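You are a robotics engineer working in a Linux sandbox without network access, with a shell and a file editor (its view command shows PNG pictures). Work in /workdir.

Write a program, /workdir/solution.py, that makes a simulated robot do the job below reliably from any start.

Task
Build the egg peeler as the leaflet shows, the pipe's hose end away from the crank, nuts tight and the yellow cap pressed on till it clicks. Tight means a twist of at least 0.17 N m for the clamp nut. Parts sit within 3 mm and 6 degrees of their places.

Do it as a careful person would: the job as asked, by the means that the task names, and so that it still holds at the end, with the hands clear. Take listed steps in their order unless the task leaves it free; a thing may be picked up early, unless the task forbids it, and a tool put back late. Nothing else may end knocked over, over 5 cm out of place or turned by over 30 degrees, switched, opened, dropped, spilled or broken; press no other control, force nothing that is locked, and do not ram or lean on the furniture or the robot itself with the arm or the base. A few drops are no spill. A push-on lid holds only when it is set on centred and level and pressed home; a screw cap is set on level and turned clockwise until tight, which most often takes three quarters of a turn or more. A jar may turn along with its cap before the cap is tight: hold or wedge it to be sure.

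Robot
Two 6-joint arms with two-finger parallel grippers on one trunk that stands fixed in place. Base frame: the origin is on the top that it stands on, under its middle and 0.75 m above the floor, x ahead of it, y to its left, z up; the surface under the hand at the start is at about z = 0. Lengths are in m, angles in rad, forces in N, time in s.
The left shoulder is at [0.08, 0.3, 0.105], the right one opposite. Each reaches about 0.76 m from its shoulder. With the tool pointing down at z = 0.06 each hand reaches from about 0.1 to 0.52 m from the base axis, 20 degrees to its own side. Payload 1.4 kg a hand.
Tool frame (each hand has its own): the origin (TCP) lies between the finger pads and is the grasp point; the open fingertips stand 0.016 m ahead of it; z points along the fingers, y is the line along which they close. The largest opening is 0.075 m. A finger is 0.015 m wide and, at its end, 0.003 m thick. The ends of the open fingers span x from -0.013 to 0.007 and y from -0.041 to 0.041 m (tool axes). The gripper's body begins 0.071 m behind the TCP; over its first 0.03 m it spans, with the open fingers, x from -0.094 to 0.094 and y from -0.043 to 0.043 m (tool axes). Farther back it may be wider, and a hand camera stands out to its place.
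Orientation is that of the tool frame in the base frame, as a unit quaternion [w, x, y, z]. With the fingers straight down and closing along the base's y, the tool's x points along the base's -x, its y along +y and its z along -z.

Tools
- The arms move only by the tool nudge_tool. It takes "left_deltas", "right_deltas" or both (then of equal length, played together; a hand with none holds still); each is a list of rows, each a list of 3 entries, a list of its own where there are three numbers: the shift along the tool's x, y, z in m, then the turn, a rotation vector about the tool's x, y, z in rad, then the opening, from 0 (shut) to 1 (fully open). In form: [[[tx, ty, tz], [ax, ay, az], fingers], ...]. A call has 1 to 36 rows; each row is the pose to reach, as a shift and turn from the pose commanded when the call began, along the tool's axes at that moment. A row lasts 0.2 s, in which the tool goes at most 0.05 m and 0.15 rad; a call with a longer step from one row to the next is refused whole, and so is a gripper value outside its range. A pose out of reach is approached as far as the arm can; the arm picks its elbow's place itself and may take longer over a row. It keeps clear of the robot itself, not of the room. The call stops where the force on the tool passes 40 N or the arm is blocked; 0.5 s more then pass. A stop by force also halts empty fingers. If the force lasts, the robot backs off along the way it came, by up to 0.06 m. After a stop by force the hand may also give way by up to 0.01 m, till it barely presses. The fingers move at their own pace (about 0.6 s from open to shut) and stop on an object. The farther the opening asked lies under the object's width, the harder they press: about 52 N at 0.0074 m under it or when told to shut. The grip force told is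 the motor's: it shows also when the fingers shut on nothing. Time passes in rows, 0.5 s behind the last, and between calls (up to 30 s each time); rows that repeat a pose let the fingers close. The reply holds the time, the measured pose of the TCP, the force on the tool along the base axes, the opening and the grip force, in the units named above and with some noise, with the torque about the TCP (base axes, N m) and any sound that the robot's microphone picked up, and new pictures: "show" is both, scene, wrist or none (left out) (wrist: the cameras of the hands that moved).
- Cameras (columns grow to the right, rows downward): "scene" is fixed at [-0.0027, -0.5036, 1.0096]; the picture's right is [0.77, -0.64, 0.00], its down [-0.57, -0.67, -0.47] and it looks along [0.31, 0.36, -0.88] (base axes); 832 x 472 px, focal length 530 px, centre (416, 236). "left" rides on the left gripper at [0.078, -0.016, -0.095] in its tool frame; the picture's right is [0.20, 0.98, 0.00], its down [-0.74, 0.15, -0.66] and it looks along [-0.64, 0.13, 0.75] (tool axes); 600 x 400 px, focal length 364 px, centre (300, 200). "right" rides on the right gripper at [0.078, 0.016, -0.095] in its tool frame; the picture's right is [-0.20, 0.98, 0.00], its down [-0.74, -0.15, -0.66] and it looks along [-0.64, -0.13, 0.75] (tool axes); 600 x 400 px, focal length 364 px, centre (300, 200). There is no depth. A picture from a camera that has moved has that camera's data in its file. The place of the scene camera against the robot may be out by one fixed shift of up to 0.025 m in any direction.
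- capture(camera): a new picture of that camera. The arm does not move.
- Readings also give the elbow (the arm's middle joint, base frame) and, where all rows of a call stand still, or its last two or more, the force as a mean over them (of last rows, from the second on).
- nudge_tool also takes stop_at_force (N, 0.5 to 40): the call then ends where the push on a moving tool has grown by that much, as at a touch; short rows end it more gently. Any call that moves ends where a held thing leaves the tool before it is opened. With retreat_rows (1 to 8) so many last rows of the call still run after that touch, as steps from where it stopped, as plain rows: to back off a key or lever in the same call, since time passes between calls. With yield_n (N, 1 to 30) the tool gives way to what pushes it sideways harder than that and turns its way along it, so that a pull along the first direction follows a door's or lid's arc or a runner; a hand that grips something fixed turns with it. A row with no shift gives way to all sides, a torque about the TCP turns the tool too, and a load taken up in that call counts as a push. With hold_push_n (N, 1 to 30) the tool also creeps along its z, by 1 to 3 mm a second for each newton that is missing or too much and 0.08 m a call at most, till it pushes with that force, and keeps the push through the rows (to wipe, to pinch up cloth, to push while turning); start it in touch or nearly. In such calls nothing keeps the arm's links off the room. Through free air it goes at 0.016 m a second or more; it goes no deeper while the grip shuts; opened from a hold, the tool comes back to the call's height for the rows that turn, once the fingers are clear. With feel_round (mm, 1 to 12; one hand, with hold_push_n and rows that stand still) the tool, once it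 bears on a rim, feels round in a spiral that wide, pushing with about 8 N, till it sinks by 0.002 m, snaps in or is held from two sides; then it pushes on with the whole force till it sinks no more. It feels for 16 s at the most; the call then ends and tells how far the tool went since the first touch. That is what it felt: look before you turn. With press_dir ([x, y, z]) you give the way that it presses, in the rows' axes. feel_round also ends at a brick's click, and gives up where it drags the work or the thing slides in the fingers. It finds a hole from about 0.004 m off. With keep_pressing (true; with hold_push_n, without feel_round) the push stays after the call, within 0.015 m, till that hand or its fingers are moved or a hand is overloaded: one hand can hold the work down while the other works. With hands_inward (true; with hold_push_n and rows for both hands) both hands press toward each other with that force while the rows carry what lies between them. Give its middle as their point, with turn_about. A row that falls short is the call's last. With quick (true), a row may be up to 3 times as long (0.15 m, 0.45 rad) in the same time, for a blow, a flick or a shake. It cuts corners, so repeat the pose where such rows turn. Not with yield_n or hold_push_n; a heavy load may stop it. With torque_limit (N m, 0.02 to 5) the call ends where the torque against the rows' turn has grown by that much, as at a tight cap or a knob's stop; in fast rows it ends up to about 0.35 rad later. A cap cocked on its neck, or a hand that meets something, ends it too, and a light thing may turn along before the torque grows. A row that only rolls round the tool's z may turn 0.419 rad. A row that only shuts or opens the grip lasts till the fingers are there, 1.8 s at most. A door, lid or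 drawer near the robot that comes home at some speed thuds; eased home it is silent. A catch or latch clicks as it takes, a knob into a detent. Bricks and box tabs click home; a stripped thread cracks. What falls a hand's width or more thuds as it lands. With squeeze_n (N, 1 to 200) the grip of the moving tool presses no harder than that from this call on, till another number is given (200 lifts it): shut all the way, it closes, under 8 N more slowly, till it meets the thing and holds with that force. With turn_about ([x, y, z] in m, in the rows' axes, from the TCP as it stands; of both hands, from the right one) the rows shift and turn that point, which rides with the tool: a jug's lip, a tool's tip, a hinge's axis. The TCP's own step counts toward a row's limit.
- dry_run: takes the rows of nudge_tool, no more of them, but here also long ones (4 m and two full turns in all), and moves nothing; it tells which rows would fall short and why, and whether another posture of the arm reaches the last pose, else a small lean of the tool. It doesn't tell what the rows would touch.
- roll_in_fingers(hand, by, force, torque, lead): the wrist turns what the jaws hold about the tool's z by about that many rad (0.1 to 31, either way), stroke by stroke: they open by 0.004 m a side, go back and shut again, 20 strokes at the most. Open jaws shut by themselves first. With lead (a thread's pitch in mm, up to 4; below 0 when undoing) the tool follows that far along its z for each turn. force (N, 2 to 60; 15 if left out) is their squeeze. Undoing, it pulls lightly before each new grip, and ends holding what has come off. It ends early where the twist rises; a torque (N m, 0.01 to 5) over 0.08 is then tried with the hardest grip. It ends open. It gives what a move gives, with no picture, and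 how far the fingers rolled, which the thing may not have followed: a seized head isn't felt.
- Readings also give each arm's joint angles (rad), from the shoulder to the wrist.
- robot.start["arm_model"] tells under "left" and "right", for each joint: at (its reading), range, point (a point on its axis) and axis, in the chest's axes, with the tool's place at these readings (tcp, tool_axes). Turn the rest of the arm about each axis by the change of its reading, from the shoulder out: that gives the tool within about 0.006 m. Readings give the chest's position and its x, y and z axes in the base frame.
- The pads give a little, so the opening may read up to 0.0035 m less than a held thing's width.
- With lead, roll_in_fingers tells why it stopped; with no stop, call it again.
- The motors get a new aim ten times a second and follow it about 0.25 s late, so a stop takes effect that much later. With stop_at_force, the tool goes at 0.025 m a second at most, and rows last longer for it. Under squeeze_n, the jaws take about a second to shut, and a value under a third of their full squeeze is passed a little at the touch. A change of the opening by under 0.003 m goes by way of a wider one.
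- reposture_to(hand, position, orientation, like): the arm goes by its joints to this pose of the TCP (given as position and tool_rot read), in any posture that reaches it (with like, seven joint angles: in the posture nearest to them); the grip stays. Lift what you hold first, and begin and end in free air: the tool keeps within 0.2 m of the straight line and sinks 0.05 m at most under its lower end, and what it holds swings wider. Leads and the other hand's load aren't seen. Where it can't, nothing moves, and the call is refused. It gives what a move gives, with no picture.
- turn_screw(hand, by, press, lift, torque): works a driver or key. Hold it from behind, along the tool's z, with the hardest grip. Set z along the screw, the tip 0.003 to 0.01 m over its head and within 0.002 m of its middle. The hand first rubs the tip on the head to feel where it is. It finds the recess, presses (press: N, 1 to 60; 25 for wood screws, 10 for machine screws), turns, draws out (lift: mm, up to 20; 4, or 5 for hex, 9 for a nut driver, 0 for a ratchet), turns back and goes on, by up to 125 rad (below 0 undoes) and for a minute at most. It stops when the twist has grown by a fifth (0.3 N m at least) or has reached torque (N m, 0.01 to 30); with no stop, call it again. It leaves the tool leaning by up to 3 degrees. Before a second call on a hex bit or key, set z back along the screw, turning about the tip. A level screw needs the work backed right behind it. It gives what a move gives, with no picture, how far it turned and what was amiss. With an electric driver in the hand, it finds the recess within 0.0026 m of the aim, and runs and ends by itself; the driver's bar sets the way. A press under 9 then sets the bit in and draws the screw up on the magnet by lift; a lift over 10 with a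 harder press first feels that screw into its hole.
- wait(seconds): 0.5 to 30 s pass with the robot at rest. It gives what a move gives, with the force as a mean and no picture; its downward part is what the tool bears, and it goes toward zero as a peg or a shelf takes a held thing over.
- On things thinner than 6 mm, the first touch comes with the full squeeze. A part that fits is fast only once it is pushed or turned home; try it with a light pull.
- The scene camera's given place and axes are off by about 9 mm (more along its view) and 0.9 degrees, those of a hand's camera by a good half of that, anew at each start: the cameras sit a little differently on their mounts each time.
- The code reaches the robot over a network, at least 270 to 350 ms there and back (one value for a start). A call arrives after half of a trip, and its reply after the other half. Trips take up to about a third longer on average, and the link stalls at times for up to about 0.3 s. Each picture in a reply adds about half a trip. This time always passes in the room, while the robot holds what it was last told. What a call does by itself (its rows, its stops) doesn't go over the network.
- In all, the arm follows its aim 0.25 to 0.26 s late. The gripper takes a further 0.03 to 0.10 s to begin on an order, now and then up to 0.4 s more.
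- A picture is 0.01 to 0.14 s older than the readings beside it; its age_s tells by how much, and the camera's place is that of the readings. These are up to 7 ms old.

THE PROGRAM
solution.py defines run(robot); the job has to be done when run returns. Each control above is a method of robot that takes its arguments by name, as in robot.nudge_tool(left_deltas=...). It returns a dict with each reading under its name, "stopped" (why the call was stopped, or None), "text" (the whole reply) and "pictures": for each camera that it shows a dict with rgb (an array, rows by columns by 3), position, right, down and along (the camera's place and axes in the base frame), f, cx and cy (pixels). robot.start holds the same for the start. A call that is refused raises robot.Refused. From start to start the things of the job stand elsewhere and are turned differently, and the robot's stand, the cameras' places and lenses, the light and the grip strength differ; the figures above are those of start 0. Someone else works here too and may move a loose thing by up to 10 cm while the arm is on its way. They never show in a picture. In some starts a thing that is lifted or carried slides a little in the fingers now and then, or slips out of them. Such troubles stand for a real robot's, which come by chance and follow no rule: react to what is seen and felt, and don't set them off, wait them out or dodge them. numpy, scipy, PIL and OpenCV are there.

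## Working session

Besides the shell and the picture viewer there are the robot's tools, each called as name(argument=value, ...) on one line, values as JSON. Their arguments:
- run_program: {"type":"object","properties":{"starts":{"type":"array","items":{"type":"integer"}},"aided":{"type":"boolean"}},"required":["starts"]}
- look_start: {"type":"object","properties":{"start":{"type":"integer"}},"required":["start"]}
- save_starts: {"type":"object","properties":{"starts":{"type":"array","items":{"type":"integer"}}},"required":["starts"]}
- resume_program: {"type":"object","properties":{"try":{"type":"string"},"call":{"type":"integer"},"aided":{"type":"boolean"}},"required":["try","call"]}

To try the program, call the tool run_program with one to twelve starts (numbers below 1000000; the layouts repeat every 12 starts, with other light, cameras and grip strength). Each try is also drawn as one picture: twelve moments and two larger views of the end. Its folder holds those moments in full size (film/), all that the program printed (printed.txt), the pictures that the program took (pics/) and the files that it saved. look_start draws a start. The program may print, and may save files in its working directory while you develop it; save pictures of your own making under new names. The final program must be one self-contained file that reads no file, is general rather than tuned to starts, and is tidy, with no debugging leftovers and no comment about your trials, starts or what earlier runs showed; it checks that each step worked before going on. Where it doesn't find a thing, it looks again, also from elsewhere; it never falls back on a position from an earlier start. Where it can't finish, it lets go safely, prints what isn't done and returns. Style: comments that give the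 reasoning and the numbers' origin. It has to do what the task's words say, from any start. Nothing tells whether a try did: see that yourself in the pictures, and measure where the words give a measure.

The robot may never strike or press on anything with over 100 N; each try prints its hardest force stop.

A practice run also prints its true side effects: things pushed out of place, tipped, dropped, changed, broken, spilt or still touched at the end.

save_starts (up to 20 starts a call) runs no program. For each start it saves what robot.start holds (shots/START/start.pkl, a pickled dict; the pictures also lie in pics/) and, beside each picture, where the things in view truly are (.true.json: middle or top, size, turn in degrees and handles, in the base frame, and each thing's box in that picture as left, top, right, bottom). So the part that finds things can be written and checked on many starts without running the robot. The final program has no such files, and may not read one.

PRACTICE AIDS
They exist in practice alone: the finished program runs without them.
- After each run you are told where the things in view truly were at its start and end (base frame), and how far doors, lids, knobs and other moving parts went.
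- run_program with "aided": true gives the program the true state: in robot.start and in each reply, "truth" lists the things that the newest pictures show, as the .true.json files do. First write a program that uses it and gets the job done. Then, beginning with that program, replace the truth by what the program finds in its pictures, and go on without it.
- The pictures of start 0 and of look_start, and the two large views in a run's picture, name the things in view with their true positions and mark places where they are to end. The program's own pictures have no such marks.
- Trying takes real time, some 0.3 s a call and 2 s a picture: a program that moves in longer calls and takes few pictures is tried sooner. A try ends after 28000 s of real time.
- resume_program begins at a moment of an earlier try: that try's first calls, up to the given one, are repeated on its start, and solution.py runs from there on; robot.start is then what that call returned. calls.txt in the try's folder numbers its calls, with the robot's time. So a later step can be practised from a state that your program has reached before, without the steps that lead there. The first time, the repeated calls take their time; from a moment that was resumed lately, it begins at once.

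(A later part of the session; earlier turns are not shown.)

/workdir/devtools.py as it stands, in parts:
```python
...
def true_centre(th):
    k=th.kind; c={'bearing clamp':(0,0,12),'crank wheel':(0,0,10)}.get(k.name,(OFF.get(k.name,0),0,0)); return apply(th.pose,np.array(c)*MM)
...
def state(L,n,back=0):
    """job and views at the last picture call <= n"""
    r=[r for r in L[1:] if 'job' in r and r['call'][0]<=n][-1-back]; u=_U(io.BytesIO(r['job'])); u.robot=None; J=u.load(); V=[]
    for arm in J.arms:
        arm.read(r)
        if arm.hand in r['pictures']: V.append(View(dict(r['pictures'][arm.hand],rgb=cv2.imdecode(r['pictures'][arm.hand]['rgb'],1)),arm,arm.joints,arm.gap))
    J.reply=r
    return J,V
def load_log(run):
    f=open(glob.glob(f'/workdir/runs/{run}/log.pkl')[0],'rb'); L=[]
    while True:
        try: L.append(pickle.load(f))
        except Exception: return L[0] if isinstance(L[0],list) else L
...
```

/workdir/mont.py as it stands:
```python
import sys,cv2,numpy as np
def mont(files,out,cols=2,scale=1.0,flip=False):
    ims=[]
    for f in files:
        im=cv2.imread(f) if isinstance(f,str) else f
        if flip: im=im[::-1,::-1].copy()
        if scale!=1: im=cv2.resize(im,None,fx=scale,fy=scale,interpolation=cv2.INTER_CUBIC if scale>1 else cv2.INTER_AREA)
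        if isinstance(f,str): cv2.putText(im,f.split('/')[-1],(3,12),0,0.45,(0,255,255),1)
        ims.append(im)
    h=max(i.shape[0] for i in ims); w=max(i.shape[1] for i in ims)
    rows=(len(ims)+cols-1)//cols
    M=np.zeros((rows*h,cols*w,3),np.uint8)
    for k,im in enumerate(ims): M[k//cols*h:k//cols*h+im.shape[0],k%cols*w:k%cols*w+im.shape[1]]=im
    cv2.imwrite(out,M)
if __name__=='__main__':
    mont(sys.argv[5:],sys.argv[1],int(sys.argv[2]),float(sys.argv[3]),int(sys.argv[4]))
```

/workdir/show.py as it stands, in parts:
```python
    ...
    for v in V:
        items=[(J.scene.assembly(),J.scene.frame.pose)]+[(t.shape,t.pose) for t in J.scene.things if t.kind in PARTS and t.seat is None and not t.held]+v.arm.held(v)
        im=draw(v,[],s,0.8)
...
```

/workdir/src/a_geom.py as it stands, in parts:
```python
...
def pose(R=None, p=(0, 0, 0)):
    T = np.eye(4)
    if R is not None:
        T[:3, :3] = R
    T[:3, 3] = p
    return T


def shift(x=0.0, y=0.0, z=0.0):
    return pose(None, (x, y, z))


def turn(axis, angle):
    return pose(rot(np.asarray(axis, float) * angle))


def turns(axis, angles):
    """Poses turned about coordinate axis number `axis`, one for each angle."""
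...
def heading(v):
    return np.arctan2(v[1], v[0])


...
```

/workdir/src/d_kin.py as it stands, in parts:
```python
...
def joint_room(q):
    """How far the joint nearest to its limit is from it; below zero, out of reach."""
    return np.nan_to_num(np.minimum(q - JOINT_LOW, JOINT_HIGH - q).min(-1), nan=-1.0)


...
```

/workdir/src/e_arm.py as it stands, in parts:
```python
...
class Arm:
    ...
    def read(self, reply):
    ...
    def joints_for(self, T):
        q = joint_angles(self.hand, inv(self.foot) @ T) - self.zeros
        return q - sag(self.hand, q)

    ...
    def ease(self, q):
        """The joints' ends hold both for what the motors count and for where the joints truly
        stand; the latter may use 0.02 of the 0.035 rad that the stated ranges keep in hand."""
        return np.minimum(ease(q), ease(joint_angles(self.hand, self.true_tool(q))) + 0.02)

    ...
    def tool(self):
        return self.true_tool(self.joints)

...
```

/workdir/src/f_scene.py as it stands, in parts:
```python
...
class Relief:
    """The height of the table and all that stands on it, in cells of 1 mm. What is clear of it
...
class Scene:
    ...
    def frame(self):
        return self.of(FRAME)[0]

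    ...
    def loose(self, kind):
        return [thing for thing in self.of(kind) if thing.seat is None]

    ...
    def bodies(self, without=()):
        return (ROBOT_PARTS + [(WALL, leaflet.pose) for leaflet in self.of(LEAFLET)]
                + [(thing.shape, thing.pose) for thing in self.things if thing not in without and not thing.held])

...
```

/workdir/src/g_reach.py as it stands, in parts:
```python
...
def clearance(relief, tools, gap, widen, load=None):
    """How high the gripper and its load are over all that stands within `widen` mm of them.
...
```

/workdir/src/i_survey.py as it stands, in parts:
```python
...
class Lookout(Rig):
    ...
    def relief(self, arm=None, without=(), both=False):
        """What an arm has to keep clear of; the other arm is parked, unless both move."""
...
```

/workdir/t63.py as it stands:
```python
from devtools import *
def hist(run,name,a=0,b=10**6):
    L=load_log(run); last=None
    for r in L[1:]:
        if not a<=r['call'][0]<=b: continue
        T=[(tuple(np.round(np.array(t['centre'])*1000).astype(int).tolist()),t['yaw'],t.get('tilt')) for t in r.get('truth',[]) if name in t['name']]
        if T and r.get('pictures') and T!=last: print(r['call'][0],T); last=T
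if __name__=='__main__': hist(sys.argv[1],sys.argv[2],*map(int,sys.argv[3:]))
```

View /workdir/v/a.png

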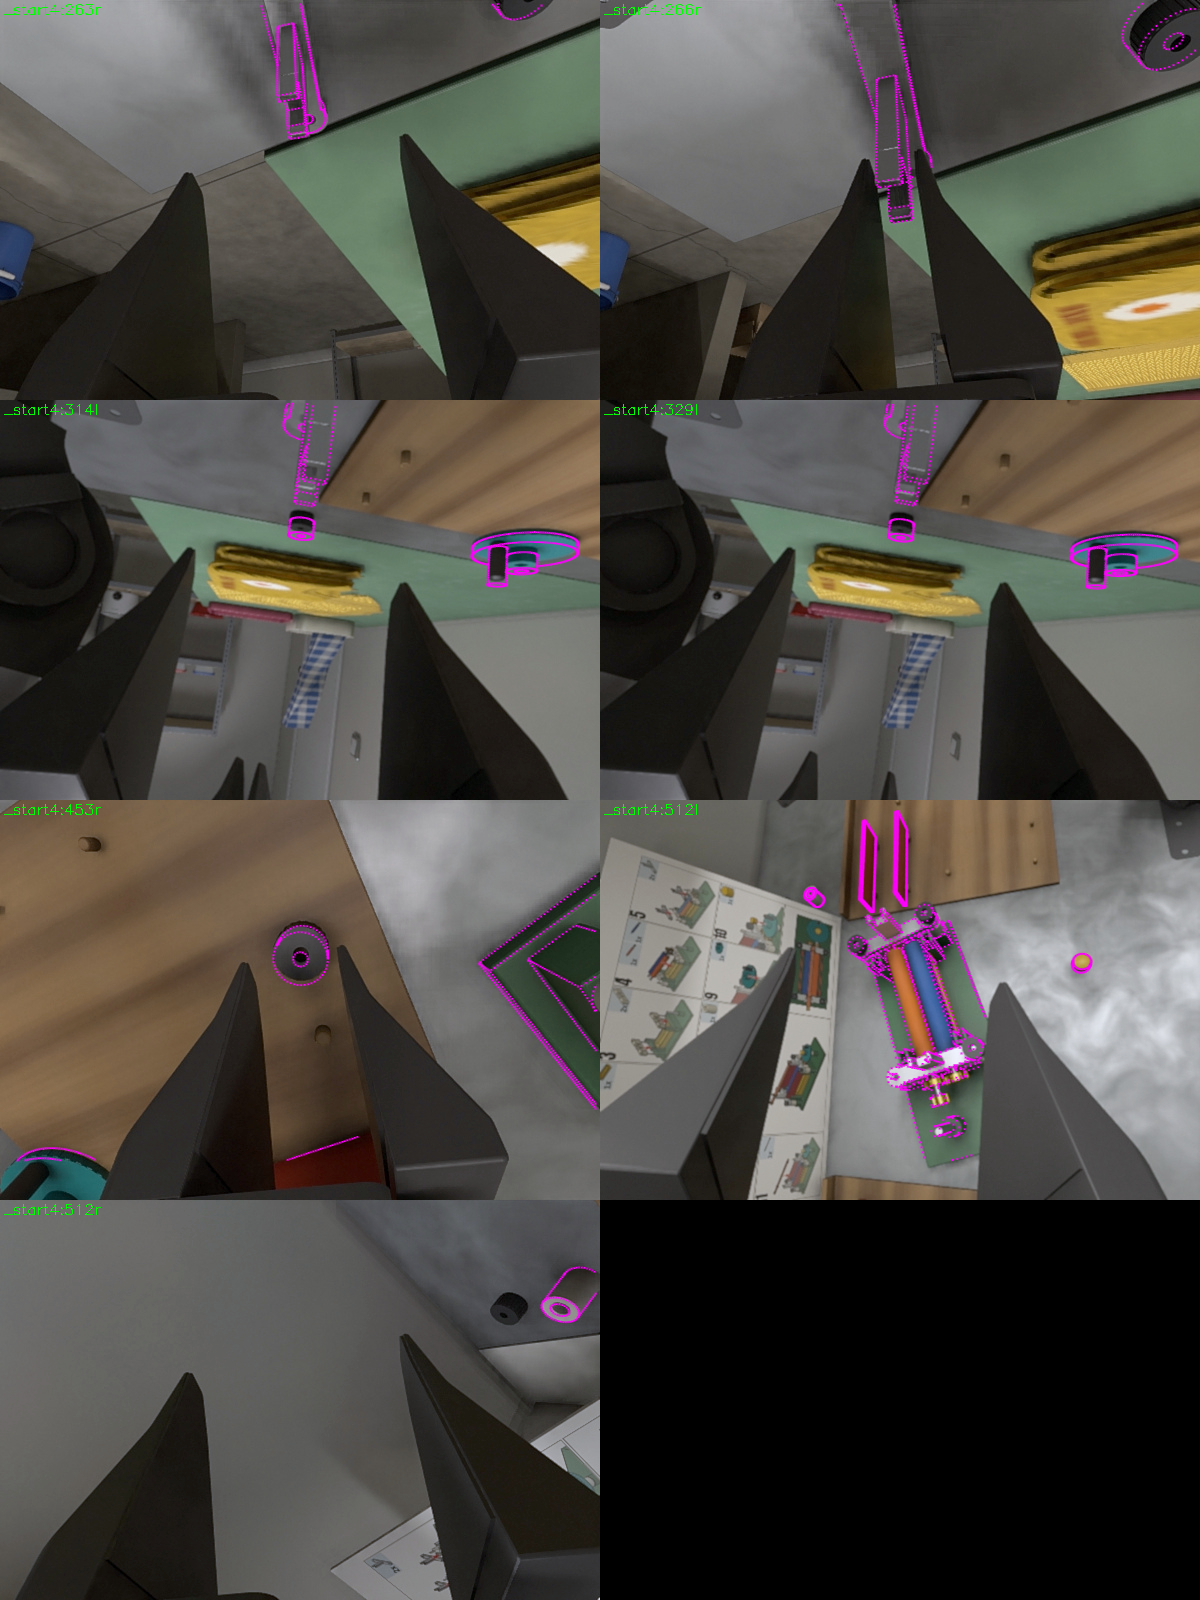

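```bash
cd /workdir; cat > t64.py <<'E'
from devtools import *
L=load_log('029_start4'); J,V=state(L,497); sc=J.scene; arm=J.arms[1]
nut=[t for t in sc.loose(NUT)][0]; print(nut.place, sc.of(LEAFLET)[0].pose[:3,3], heading(sc.of(LEAFLET)[0].pose[:,0])/DEG, arm.zeros/DEG)
print([ (t['name'],t['centre'],t.get('size')) for r in L[1:] for t in r.get('truth',[]) if 'leaf' in t['name'] or 'tray' in t['name']][:3])
rng=np.random.default_rng(0); n=200000
tilt=rng.uniform(10,50,n)*DEG; ta=rng.uniform(0,2*np.pi,n); roll=rng.uniform(0,2*np.pi,n)
R=turns(2,ta)@turns(1,tilt)@turns(2,-ta+roll)@turn(EY,np.pi)
back=rng.uniform(4,13,n)*MM
T=shift(*nut.place)@R@shift(PAD_MIDDLE,0,0); T[:,:3,3]-=T[:,:3,2]*back[:,None]
q=arm.joints_for(T); e=arm.ease(np.nan_to_num(q)); bend=q[:,2]+FOREARM_BEND
ok=(joint_room(q)>0.02)&(bend>0.15); T,q,bend,tilt,back=T[ok],q[ok],bend[ok],tilt[ok],back[ok]
slant=np.abs(np.arcsin(T[:,2,1]))/DEG
gap=np.full(len(T),0.036)
rel=J.relief(arm,[nut]); c=clearance(rel,T,gap,0)
print(len(T),(c>0).sum())
for name,without in [('all',[]),('no spacer',sc.of(SPACER)),('no leaflet',sc.of(LEAFLET)),('no tray',sc.of(TRAY))]:
    rel=Relief(sc.bodies([nut]+without)); c=clearance(rel,T,gap,0)
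    print(name,[(f'slant<{s} bend>{b}',int(((c>0.001)&(slant<s)&(bend>b)).sum())) for s in (5,15,27) for b in (0.15,0.25,0.33)])
    if name=='all':
        for k in np.argsort(-np.minimum(c,0.003)*1000-bend*5+slant*0.03)[:12]: print('  tilt %.0f slant %.0f bend %.2f roll %.0f yaw %.0f back %.0f clear %.1f'%(tilt[k]/DEG,slant[k],bend[k],q[k,5]/DEG,q[k,4]/DEG,back[k]/MM,c[k]/MM))
E
python t64.py
```

```text
[ 0.66 -0.24  0.01] [0.55 0.01 0.  ] -0.16359515306008074 [-0.1   0.36  0.08  4.49  0.92 -2.15]
[]
26161 8
all [('slant<5 bend>0.15', 0), ('slant<5 bend>0.25', 0), ('slant<5 bend>0.33', 0), ('slant<15 bend>0.15', 0), ('slant<15 bend>0.25', 0), ('slant<15 bend>0.33', 0), ('slant<27 bend>0.15', 0), ('slant<27 bend>0.25', 0), ('slant<27 bend>0.33', 0)]
  tilt 45 slant 2 bend 0.65 roll 112 yaw -44 back 12 clear 0.2
  tilt 37 slant 1 bend 0.65 roll 117 yaw -35 back 11 clear 0.2
  tilt 39 slant 2 bend 0.66 roll 116 yaw -37 back 11 clear 0.1
  tilt 44 slant 5 bend 0.82 roll 115 yaw -42 back 12 clear -1.0
  tilt 42 slant 2 bend 0.50 roll 110 yaw -42 back 12 clear 0.4
  tilt 45 slant 3 bend 0.67 roll 111 yaw -44 back 12 clear -0.5
  tilt 43 slant 5 bend 0.75 roll 113 yaw -41 back 12 clear -0.8
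  tilt 44 slant 4 bend 0.69 roll 111 yaw -42 back 12 clear -0.6
  tilt 47 slant 2 bend 0.46 roll 111 yaw -47 back 12 clear 0.4
  tilt 40 slant 7 bend 0.78 roll 112 yaw -37 back 12 clear -1.1
  tilt 46 slant 4 bend 0.55 roll 107 yaw -45 back 12 clear -0.1
  tilt 44 slant 5 bend 0.82 roll 116 yaw -41 back 11 clear -1.5
no spacer [('slant<5 bend>0.15', 0), ('slant<5 bend>0.25', 0), ('slant<5 bend>0.33', 0), ('slant<15 bend>0.15', 0), ('slant<15 bend>0.25', 0), ('slant<15 bend>0.33', 0), ('slant<27 bend>0.15', 0), ('slant<27 bend>0.25', 0), ('slant<27 bend>0.33', 0)]
no leaflet [('slant<5 bend>0.15', 10), ('slant<5 bend>0.25', 8), ('slant<5 bend>0.33', 5), ('slant<15 bend>0.15', 12), ('slant<15 bend>0.25', 8), ('slant<15 bend>0.33', 5), ('slant<27 bend>0.15', 12), ('slant<27 bend>0.25', 8), ('slant<27 bend>0.33', 5)]
no tray [('slant<5 bend>0.15', 0), ('slant<5 bend>0.25', 0), ('slant<5 bend>0.33', 0), ('slant<15 bend>0.15', 0), ('slant<15 bend>0.25', 0), ('slant<15 bend>0.33', 0), ('slant<27 bend>0.15', 0), ('slant<27 bend>0.25', 0), ('slant<27 bend>0.33', 0)]
```

```bash
cd /workdir; cat >> t64.py <<'E'
print(nut.place*1000)
for name,bodies in [('table',[]),('wall',[(WALL,sc.of(LEAFLET)[0].pose)]),('leaflet',[(LEAFLET.shape,sc.of(LEAFLET)[0].pose)]),('tray',[(t.shape,t.pose) for t in sc.of(TRAY)]),('spacer',[(t.shape,t.pose) for t in sc.of(SPACER)]),('guards',[(t.shape,t.pose) for t in sc.of(GUARD)])]:
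    c=clearance(Relief(bodies),T,gap-0.004,0)
    print(name,[(f's<{s} b>{b}',int(((c>-0.001)&(slant<s)&(bend>b)).sum())) for s in (5,15,27) for b in (0.15,0.33)])
c=clearance(Relief([]),T,gap-0.004,0); k=np.where((c>-0.001)&(slant<27))[0]
for i in k[::len(k)//25]: print('  tilt %.0f slant %.0f bend %.2f roll %.0f yaw %.0f back %.0f clear %.1f'%(tilt[i]/DEG,slant[i],bend[i],q[i,5]/DEG,q[i,4]/DEG,back[i]/MM,c[i]/MM), 'all %.1f'%(1000*clearance(J.relief(arm,[nut]),T[i:i+1],0.032,0)[0]))
E
python t64.py | tail -36
```

```text
no spacer [('slant<5 bend>0.15', 0), ('slant<5 bend>0.25', 0), ('slant<5 bend>0.33', 0), ('slant<15 bend>0.15', 0), ('slant<15 bend>0.25', 0), ('slant<15 bend>0.33', 0), ('slant<27 bend>0.15', 0), ('slant<27 bend>0.25', 0), ('slant<27 bend>0.33', 0)]
no leaflet [('slant<5 bend>0.15', 10), ('slant<5 bend>0.25', 8), ('slant<5 bend>0.33', 5), ('slant<15 bend>0.15', 12), ('slant<15 bend>0.25', 8), ('slant<15 bend>0.33', 5), ('slant<27 bend>0.15', 12), ('slant<27 bend>0.25', 8), ('slant<27 bend>0.33', 5)]
no tray [('slant<5 bend>0.15', 0), ('slant<5 bend>0.25', 0), ('slant<5 bend>0.33', 0), ('slant<15 bend>0.15', 0), ('slant<15 bend>0.25', 0), ('slant<15 bend>0.33', 0), ('slant<27 bend>0.15', 0), ('slant<27 bend>0.25', 0), ('slant<27 bend>0.33', 0)]
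[ 662.7  -244.16    6.  ]
table [('s<5 b>0.15', 82), ('s<5 b>0.33', 50), ('s<15 b>0.15', 177), ('s<15 b>0.33', 108), ('s<27 b>0.15', 177), ('s<27 b>0.33', 108)]
wall [('s<5 b>0.15', 82), ('s<5 b>0.33', 50), ('s<15 b>0.15', 177), ('s<15 b>0.33', 108), ('s<27 b>0.15', 177), ('s<27 b>0.33', 108)]
leaflet [('s<5 b>0.15', 21), ('s<5 b>0.33', 16), ('s<15 b>0.15', 26), ('s<15 b>0.33', 21), ('s<27 b>0.15', 26), ('s<27 b>0.33', 21)]
tray [('s<5 b>0.15', 82), ('s<5 b>0.33', 50), ('s<15 b>0.15', 177), ('s<15 b>0.33', 108), ('s<27 b>0.15', 177), ('s<27 b>0.33', 108)]
spacer [('s<5 b>0.15', 82), ('s<5 b>0.33', 50), ('s<15 b>0.15', 177), ('s<15 b>0.33', 108), ('s<27 b>0.15', 177), ('s<27 b>0.33', 108)]
guards [('s<5 b>0.15', 82), ('s<5 b>0.33', 50), ('s<15 b>0.15', 177), ('s<15 b>0.33', 108), ('s<27 b>0.15', 177), ('s<27 b>0.33', 108)]
  tilt 34 slant 1 bend 0.47 roll -109 yaw 30 back 10 clear -0.9 all -173.7
  tilt 19 slant 12 bend 0.67 roll -116 yaw 5 back 12 clear -0.9 all -130.9
  tilt 28 slant 5 bend 0.33 roll 108 yaw -27 back 11 clear -0.9 all -89.9
  tilt 20 slant 6 bend 0.16 roll 112 yaw -17 back 12 clear 0.5 all -151.0
  tilt 14 slant 13 bend 0.40 roll -116 yaw -2 back 13 clear -0.8 all -119.5
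  tilt 24 slant 4 bend 0.32 roll 114 yaw -22 back 12 clear 0.5 all -146.2
  tilt 27 slant 4 bend 0.50 roll 115 yaw -25 back 10 clear -1.0 all -105.0
  tilt 20 slant 15 bend 0.65 roll -108 yaw 6 back 13 clear -0.9 all -139.6
  tilt 20 slant 10 bend 0.43 roll -105 yaw 13 back 13 clear 0.1 all -158.8
  tilt 42 slant 5 bend 0.25 roll 112 yaw -43 back 11 clear -0.7 all -0.7
  tilt 16 slant 11 bend 0.30 roll 109 yaw -9 back 12 clear -0.2 all -160.8
  tilt 16 slant 9 bend 0.47 roll -115 yaw 7 back 12 clear 0.1 all -136.6
  tilt 26 slant 6 bend 0.37 roll 109 yaw -24 back 12 clear 0.2 all -129.4
  tilt 47 slant 0 bend 0.44 roll -104 yaw 45 back 10 clear -0.1 all -190.3
  tilt 25 slant 8 bend 0.55 roll 113 yaw -21 back 12 clear 0.0 all -130.6
  tilt 32 slant 2 bend 0.23 roll -110 yaw 29 back 11 clear 0.5 all -171.4
  tilt 17 slant 12 bend 0.33 roll 106 yaw -11 back 13 clear -0.0 all -158.8
  tilt 42 slant 8 bend 0.83 roll -109 yaw 36 back 12 clear -1.0 all -180.5
  tilt 44 slant 4 bend 0.69 roll 111 yaw -42 back 12 clear -0.4 all -0.4
  tilt 29 slant 5 bend 0.38 roll 110 yaw -28 back 11 clear -0.9 all -90.8
  tilt 17 slant 7 bend 0.38 roll -114 yaw 9 back 12 clear 0.5 all -139.8
  tilt 43 slant 7 bend 0.55 roll -115 yaw 41 back 13 clear -0.6 all -179.3
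  tilt 42 slant 2 bend 0.50 roll 110 yaw -42 back 12 clear 0.4 all 0.4
  tilt 23 slant 10 bend 0.63 roll 115 yaw -16 back 12 clear -0.8 all -147.9
  tilt 16 slant 10 bend 0.16 roll 108 yaw -12 back 12 clear -0.6 all -160.2
  tilt 35 slant 3 bend 0.40 roll 116 yaw -35 back 12 clear 0.5 all 0.5
```

```bash
cd /workdir; sed -i "s/if t.kind in PARTS and t.seat is None and not t.held\]/if t.kind in (*PARTS,TRAY) and t.seat is None and not t.held]/" show.py; p(){ awk -v a=$2 -v b=$3 '$1>=a && $1<=b' runs/$1/notes.txt | cut -c1-${4:-150}; echo; }; p 029_start1 30 125; python t63.py 029_start1 pan 0 130;  python show.py -s 1 -c 2 029_start4:453 029_start1:40 47 50 56 112 && echo ok
```

```text
34 192 SURVEYED [('frame', 330, -4, 0.0), ('tray', 380, -318, np.float64(0.73)), ('tray', 364, 312, np.float64(0.69)), ('pipe', 466, 303, np.float64(0
37 210  see shell pan left 0.69 0.68 [-0.0 -1.4 2.8 0.2 -0.3 0.1]
37 210 PICK shell pan left 4.62 [163.4 426.5 17.4] [-2.0 0.0 16.0] [1.3 -1.2 -9.8] False
40 214  see shell pan left 0.60 0.73 [0.8 0.2 -0.3 0.2 0.2 -0.2]
43 220  gap 52.80 54.00 off [0.2 -0.0 0.5 0.1 0.0 0.0]
47 232   load 0.56 0.70 [-1.5 0.1 0.3 1.9 0.3 0.1]
49 236   frame 0.66 0.30 [0.4 0.1 -0.1 -0.1 0.0 -0.0]
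51 240   load 0.53 0.70 [0.2 0.0 0.1 0.1 0.1 -0.0]
51 240   frame 0.81 0.07 [0.6 -0.3 -0.5 0.0 -0.0 0.1]
52 242   off [-0.1 0.6 0.3 0.0 -0.0 0.1]
55 247  down [0.4 0.3 63.8 0.1 -0.1 0.2] [-0.1 -1.0 3.4] 
56 248   load 0.56 0.70 [-1.9 -0.0 -0.0 0.1 0.0 0.0]
62 258  down [0.6 -0.7 63.0 0.5 -0.3 -0.2] [-0.5 0.5 2.8] 
63 259   load 0.53 0.71 [-0.0 0.0 0.0 0.1 0.2 -0.0]
68 267  down [0.1 1.4 63.5 0.4 -0.2 -0.2] [-0.1 -0.5 3.8] 
69 268   load 0.53 0.71 [0.1 -0.0 0.0 -0.0 0.1 -0.0]
74 276  down [2.6 -0.8 64.2 -0.1 -0.3 -0.1] [-1.3 0.1 2.1] 
75 277   load 0.54 0.70 [0.6 0.0 -0.1 -0.1 0.0 0.0]
80 285  down [-0.3 -0.0 62.7 -0.2 0.0 0.2] [-0.1 0.5 3.6] 
81 286   load 0.56 0.71 [-0.5 -0.0 0.0 0.0 -0.1 -0.0]
85 292   load 0.53 0.70 [1.2 -0.0 -0.1 0.1 0.0 -0.0]
88 298   frame 0.75 0.29 [-0.7 0.1 0.7 0.1 -0.0 -0.1]
90 302   load 0.53 0.70 [0.2 -0.0 0.0 -0.1 -0.0 -0.0]
90 302   frame 0.85 0.07 [0.8 -0.3 -0.4 -0.0 -0.0 0.1]
91 304   off [-0.0 -0.0 0.2 0.3 0.0 -0.0]
92 304   load 0.53 0.70 [0.1 0.0 0.0 0.0 0.0 -0.0]
92 304   frame 0.85 0.07 [0.3 0.0 -0.0 0.0 0.0 0.1]
92 304   off [-0.3 0.1 0.2 0.2 0.1 -0.1]
95 310  down [-1.0 -0.1 63.3 0.1 -0.2 -0.2] [0.1 -0.5 3.3] 
96 311   load 0.56 0.71 [-1.7 -0.0 0.0 0.1 0.0 0.0]
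102 321  down [0.1 -1.6 63.2 0.1 -0.4 -0.2] [-1.6 0.0 3.3] 
103 322   load 0.56 0.71 [-0.4 -0.0 0.0 0.1 0.1 -0.0]
111 335  down [-1.2 0.5 33.8 0.4 0.1 -0.2] [-1.5 0.5 2.8] 
112 336   load 0.52 0.68 [2.8 0.0 -0.4 -0.4 -0.2 0.1]
121 352  down [-2.1 -0.0 1.5 -0.5 0.8 0.0] [-1.3 1.9 1.8] 
122 353   load 0.54 0.56 [0.0 0.0 -0.2 0.0 -0.3 -0.1]

2 [((162, 427, 18), 47.0, 9)]
47 [((330, 35, 132), -90.0, 3)]
49 [((192, 35, 146), -90.0, 3)]
51 [((330, 35, 104), -90.0, 2)]
56 [((331, 35, 95), -90.0, 3)]
63 [((331, 36, 94), -90.0, 3)]
69 [((330, 38, 95), -91.0, 3)]
75 [((333, 36, 95), -90.0, 3)]
81 [((331, 37, 94), -90.0, 3)]
85 [((331, 36, 132), -90.0, 3)]
88 [((234, 136, 147), -90.0, 2)]
90 [((329, 35, 104), -90.0, 3)]
92 [((330, 35, 100), -90.0, 2)]
96 [((330, 35, 95), -90.0, 3)]
103 [((331, 35, 95), -90.0, 3)]
112 [((330, 38, 65), -90.0, 3)]
122 [((329, 35, 32), -90.0, 2)]
126 [((329, 35, 30), -90.0, 0)]
ok
```

View /workdir/v/a.png

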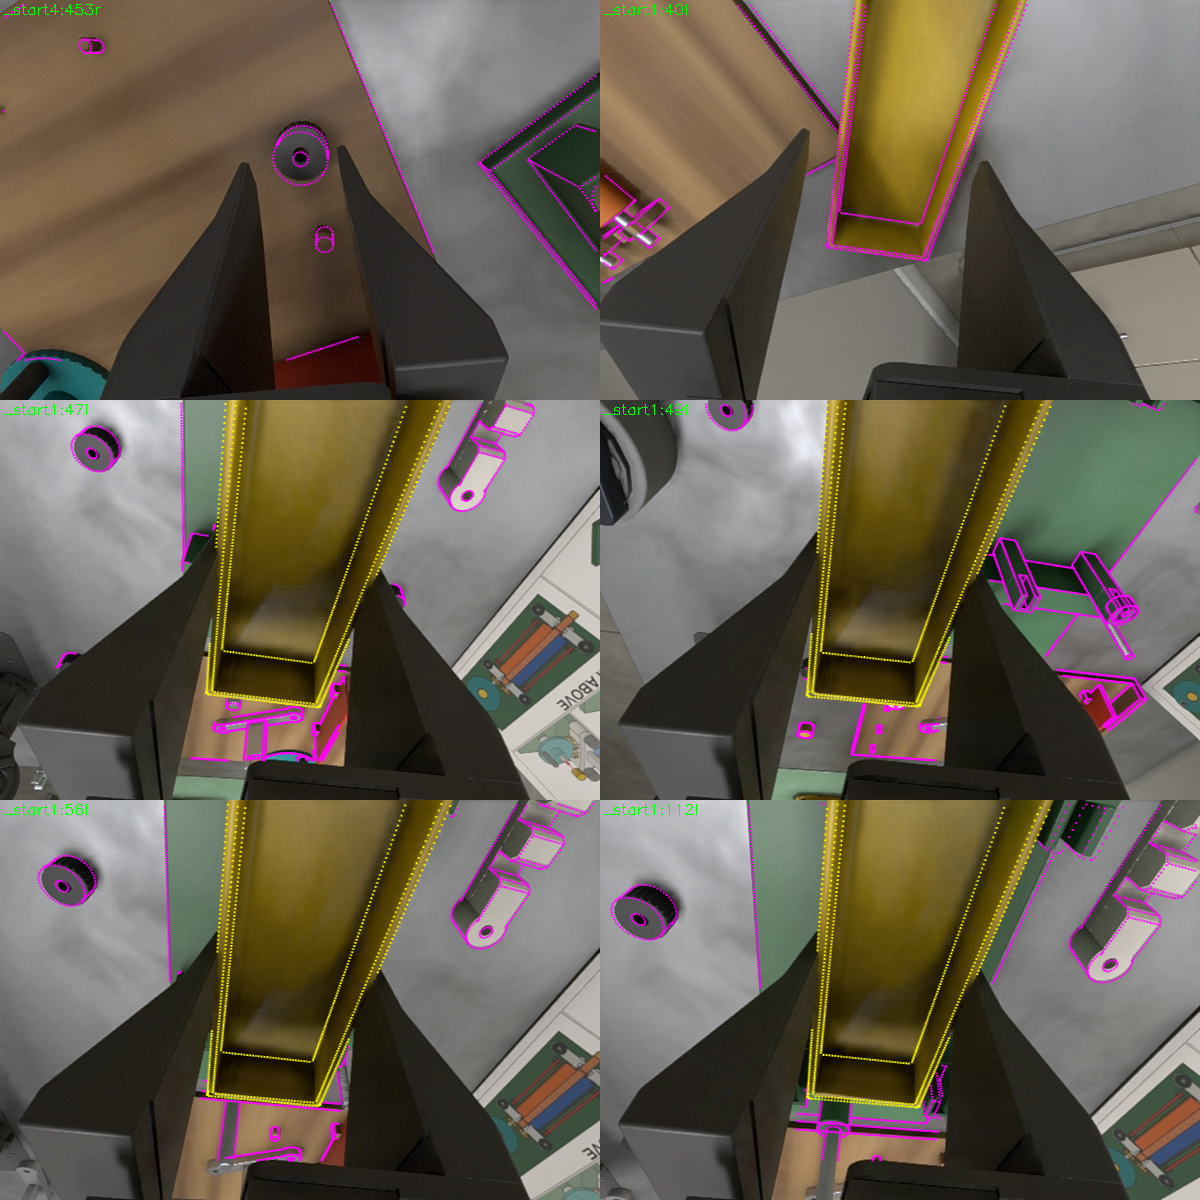

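```bash
cd /workdir; cat > t65.py <<'E'
from devtools import *
import re
# at each first 'off' note of an insertion: believed vs true pose of the load relative to the frame
for run in sorted(os.path.basename(d) for a in sys.argv[1:] for d in glob.glob(f'runs/{a}*')):
    L=load_log(run); notes=open(f'runs/{run}/notes.txt').read().split('\n'); acc=np.zeros(6); seen=False; out=[]
    fr=[t for r in L[1:] for t in r.get('truth',[]) if 'frame' in t['name']]
    for l in notes:
        m=re.match(r'(\d+) \d+ +(.*)',l)
        if not m: continue
        n,s=int(m[1]),m[2]
        if s.startswith('PICK'): acc=np.zeros(6); seen=False
        if s.startswith('load') and float(s.split()[1])>0.3: acc+=[float(x) for x in re.findall(r'\[(.*)\]',s)[0].split()]
        if s.startswith('down') and not seen:
            seen=True
            J,V=state(L,n+1); arm=V[0].arm
            if not arm.load: continue
            T=V[0].tool@arm.hold; th=copy.copy(arm.load); th.pose=T; c=true_centre(th)
            tr=[t for t in J.reply.get('truth',[]) if t['name']==th.kind.name]; f=[t for t in J.reply.get('truth',[]) if 'frame' in t['name']] or fr[-1:]
            if not tr: continue
            t=min(tr,key=lambda t:np.linalg.norm(c-t['centre'])); f=f[0]
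            Ft=shift(*f['centre'][:2])@turn(EZ,f['yaw']*DEG); Fb=J.scene.frame.pose
            e=Fb[:3,:3].T@((np.array(t['centre'])-Ft[:3,3])-(c-Fb[:3,3]))*1000
            print(run[-6:],n,f'{th.kind.name.split()[-1]:7}','true-believed',np.round(e,1),'tilt true',t.get('tilt'),'bel %.1f'%(np.arccos(min(abs(T[2,2]),1))/DEG),'fit sum y %.1f rx %.1f ry %.1f rz %.1f'%tuple(acc[[1,3,4,5]]),'down',re.findall(r'\[(.*?)\]',s)[0].split()[2])
E
python t65.py 029
```

```text
start1 55 pan     true-believed [0.3 0.6 1.3] tilt true 3 bel 0.0 fit sum y 0.1 rx 2.0 ry 0.4 rz 0.1 down 63.8
start1 151 block   true-believed [ 0.1 -0.2 -0.8] tilt true 1 bel 0.6 fit sum y 0.0 rx 0.4 ry 0.1 rz 0.1 down 1.9
start1 188 block   true-believed [ 1.1  0.3 -0.3] tilt true 0 bel 0.1 fit sum y -0.1 rx -0.5 ry 0.0 rz 0.4 down 0.2
start1 219 roller  true-believed [-2.2  0.6  0.6] tilt true 8 bel 0.4 fit sum y 0.3 rx 0.0 ry 1.0 rz -0.1 down 0.1
start1 281 roller  true-believed [-0.3 -1.5  0.1] tilt true 13 bel 14.5 fit sum y 0.3 rx 0.0 ry 0.1 rz -0.1 down 1.5
start1 351 clamp   true-believed [ 0.2 -0.4  0.4] tilt true 0 bel 0.7 fit sum y -0.1 rx -0.3 ry 1.7 rz 0.6 down 0.4
start1 430 clamp   true-believed [ 0.4 -0.  -0.7] tilt true 1 bel 0.2 fit sum y -0.1 rx 0.6 ry 2.3 rz 0.0 down 0.8
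start1 455 nut     true-believed [-1.5  0.4  2.1] tilt true 0 bel 0.4 fit sum y 0.2 rx 0.0 ry 0.5 rz 0.0 down -1.7
start1 492 nut     true-believed [1.2 0.6 1.4] tilt true 0 bel 0.3 fit sum y -0.3 rx -0.4 ry 0.1 rz 0.0 down -1.2
start1 528 nut     true-believed [-0.   0.5  0.4] tilt true 0 bel 0.2 fit sum y 0.0 rx 0.2 ry 0.0 rz 0.0 down -0.3
start1 567 nut     true-believed [ 0.1 -1.  -1.3] tilt true 0 bel 0.2 fit sum y 0.1 rx 0.1 ry -0.1 rz 0.0 down 2.4
start1 617 guard   true-believed [ 1.5 -0.6  0.6] tilt true 1 bel 0.2 fit sum y -0.2 rx 0.1 ry -1.9 rz -0.1 down 0.2
start1 654 guard   true-believed [ 0.6 -1.6  1.1] tilt true 1 bel 0.5 fit sum y -0.3 rx 0.1 ry 0.6 rz -0.1 down -1.3
start1 682 spacer  true-believed [-1.6 -0.5  0.5] tilt true 0 bel 0.5 fit sum y 0.0 rx 0.3 ry 0.2 rz 0.0 down 6.8
start1 827 spacer  true-believed [ 0.1 -1.2  0.1] tilt true 1 bel 0.3 fit sum y -0.2 rx -0.2 ry -0.2 rz 0.0 down -0.3
start1 860 wheel   true-believed [-1.2 -0.5  1.8] tilt true 0 bel 0.6 fit sum y -0.1 rx 1.0 ry 0.4 rz -4.8 down -2.0
start1 914 pipe    true-believed [ 1.1 -1.1  1. ] tilt true 4 bel 15.6 fit sum y 0.3 rx 0.0 ry 0.6 rz -0.1 down -0.9
start4 94 pan     true-believed [0.7 0.6 1.9] tilt true 1 bel 0.7 fit sum y -0.2 rx 2.8 ry 0.2 rz 0.2 down -1.1
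start4 122 block   true-believed [-0.4  0.5 -0.9] tilt true 0 bel 0.2 fit sum y -0.4 rx 0.8 ry -0.1 rz -0.1 down 0.7
start4 195 block   true-believed [-0.5 -1.2 -0.6] tilt true 1 bel 0.6 fit sum y 0.1 rx 0.3 ry -0.1 rz -0.1 down 2.2
start4 228 roller  true-believed [-1.6  1.3 -0.6] tilt true 7 bel 0.2 fit sum y 0.0 rx 0.0 ry 0.0 rz 0.2 down 0.8
start4 254 roller  true-believed [1.  0.5 0.5] tilt true 26 bel 45.2 fit sum y 0.0 rx 0.0 ry 0.0 rz 0.1 down 1.1
start4 303 clamp   true-believed [ 0.9  0.5 -1. ] tilt true 0 bel 0.4 fit sum y -0.1 rx -0.5 ry 1.0 rz 0.0 down 1.1
start4 360 clamp   true-believed [ 0.2  0.4 -1.1] tilt true 0 bel 0.4 fit sum y -0.1 rx 0.3 ry -0.3 rz -0.3 down 1.1
start4 389 nut     true-believed [-1.8 -0.2  1.1] tilt true 0 bel 0.9 fit sum y 0.0 rx 0.4 ry 0.4 rz 0.0 down -1.2
start4 431 nut     true-believed [-1.  -0.5  0.7] tilt true 0 bel 0.6 fit sum y -0.1 rx 0.0 ry 0.5 rz 0.0 down -2.0
start4 479 nut     true-believed [-0.2  0.3  1.8] tilt true 0 bel 0.8 fit sum y 0.1 rx -0.1 ry 0.0 rz 0.1 down -1.6
start7 60 pan     true-believed [ 0.8 -0.2  1.5] tilt true 1 bel 0.3 fit sum y 0.2 rx 0.2 ry 0.3 rz 0.0 down -0.5
start7 86 block   true-believed [ 0.3 -0.8  0.1] tilt true 0 bel 0.3 fit sum y 0.1 rx -0.1 ry 0.4 rz -0.1 down -0.1
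start7 121 block   true-believed [ 0.1 -0.8  1.7] tilt true 1 bel 0.8 fit sum y 0.1 rx 0.3 ry -0.3 rz -0.5 down -0.7
start7 147 roller  true-believed [ 2.1 -0.6  0.7] tilt true 7 bel 0.8 fit sum y 0.2 rx 0.0 ry 0.6 rz 0.1 down -0.1
start7 175 roller  true-believed [0.3 0.5 0.8] tilt true 21 bel 29.9 fit sum y 0.1 rx 0.0 ry 0.2 rz 0.1 down -0.2
start7 202 clamp   true-believed [-0.7 -0.3 -1.3] tilt true 2 bel 0.5 fit sum y 0.1 rx 0.0 ry -1.0 rz 0.5 down 3.3
start7 237 clamp   true-believed [ 0.5 -0.8  0.6] tilt true 1 bel 0.6 fit sum y 0.2 rx -0.5 ry -0.2 rz -0.1 down -0.6
start7 262 nut     true-believed [215.  308.5 -92.9] tilt true 0 bel 0.4 fit sum y 0.1 rx 0.0 ry 0.6 rz 0.0 down -0.4
start7 298 nut     true-believed [-0.5 -0.1  1.5] tilt true 0 bel 0.2 fit sum y 0.2 rx 0.2 ry 0.5 rz 0.0 down -1.4
start7 339 nut     true-believed [ 0.3  0.  -0. ] tilt true 0 bel 0.3 fit sum y -0.2 rx 0.0 ry 0.6 rz 0.0 down -0.1
start7 386 nut     true-believed [ 0.7 -0.8 -0.3] tilt true 0 bel 0.3 fit sum y -0.1 rx 0.4 ry -0.5 rz 0.3 down 0.2
start7 431 guard   true-believed [ 2.1 -1.   1.7] tilt true 1 bel 0.1 fit sum y 0.2 rx 0.1 ry -1.3 rz 0.2 down 18.9
start7 505 guard   true-believed [-2.4 -0.2  0.5] tilt true 1 bel 0.3 fit sum y 0.0 rx 0.0 ry -2.1 rz 0.1 down 0.2
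start7 578 guard   true-believed [-3.   0.5 -0.2] tilt true 0 bel 0.2 fit sum y 0.0 rx -0.2 ry -1.0 rz 0.2 down -0.2
start7 607 spacer  true-believed [0.4 0.5 0.3] tilt true 0 bel 0.7 fit sum y 0.1 rx -0.1 ry 0.5 rz 0.0 down 1.0
start7 663 wheel   true-believed [-0.4  0.7  1.3] tilt true 0 bel 0.5 fit sum y 0.1 rx 0.7 ry -0.3 rz -4.5 down -0.7
start7 719 pipe    true-believed [ 1.6 -0.2  0.6] tilt true 12 bel 0.7 fit sum y 0.2 rx 0.0 ry -0.7 rz 0.0 down -0.9
start9 71 pan     true-believed [-1.9  0.4  1.8] tilt true 3 bel 0.6 fit sum y 0.3 rx 1.2 ry 0.6 rz -0.1 down 33.6
start9 108 block   true-believed [ 0.2 -0.9  0.5] tilt true 0 bel 0.3 fit sum y 0.1 rx 0.2 ry 0.3 rz 0.4 down -0.4
start9 140 block   true-believed [-0.4  0.4  0.6] tilt true 1 bel 0.2 fit sum y 0.4 rx -0.1 ry 0.0 rz -0.1 down 0.1
start9 169 roller  true-believed [-1.9 -0.1 -0.1] tilt true 7 bel 14.8 fit sum y 0.4 rx 0.0 ry -0.5 rz 0.0 down 0.5
start9 198 roller  true-believed [-1.2  0.1 -1.4] tilt true 2 bel 15.0 fit sum y 0.4 rx 0.0 ry 0.0 rz 0.2 down 1.8
start9 232 clamp   true-believed [-0.5  2.1 -1.9] tilt true 0 bel 0.6 fit sum y -0.3 rx -0.4 ry 1.4 rz 0.3 down 1.9
start9 272 clamp   true-believed [-1.7  1.3  0.7] tilt true 2 bel 0.1 fit sum y 0.8 rx -0.4 ry 3.6 rz 0.1 down 0.3
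start9 298 nut     true-believed [-0.7 -1.4  0.5] tilt true 0 bel 0.5 fit sum y -0.5 rx -0.1 ry 0.2 rz -0.1 down -0.2
start9 339 nut     true-believed [169.9  -1.8  -0.1] tilt true 0 bel 0.3 fit sum y 0.4 rx 0.1 ry 0.2 rz 0.0 down -0.8
start9 375 nut     true-believed [ 0.9 -0.7  0.4] tilt true 0 bel 0.3 fit sum y 0.4 rx -0.2 ry 0.5 rz 0.0 down 0.2
start9 504 nut     true-believed [-0.6 -1.5  0.8] tilt true 0 bel 0.2 fit sum y -0.3 rx 0.3 ry 0.2 rz 0.1 down -0.7
start9 555 guard   true-believed [ 0.9 -2.1  0.7] tilt true 1 bel 0.1 fit sum y -0.5 rx 0.0 ry -0.7 rz -0.3 down -0.1
start9 591 guard   true-believed [ 1.4 -1.2  1.6] tilt true 0 bel 0.4 fit sum y -0.5 rx 0.0 ry -0.6 rz -0.1 down -1.8
start9 620 spacer  true-believed [ 0.4 -0.4 -0. ] tilt true 1 bel 0.8 fit sum y -0.5 rx 0.0 ry 0.3 rz 0.0 down -0.6
start9 649 wheel   true-believed [-0.8 -1.3  2. ] tilt true 0 bel 0.4 fit sum y -0.4 rx 0.0 ry -0.5 rz -0.7 down -2.5
start9 707 pipe    true-believed [7.9 0.6 0.3] tilt true 38 bel 0.9 fit sum y 0.3 rx 0.1 ry 0.2 rz 0.5 down 13.0
```

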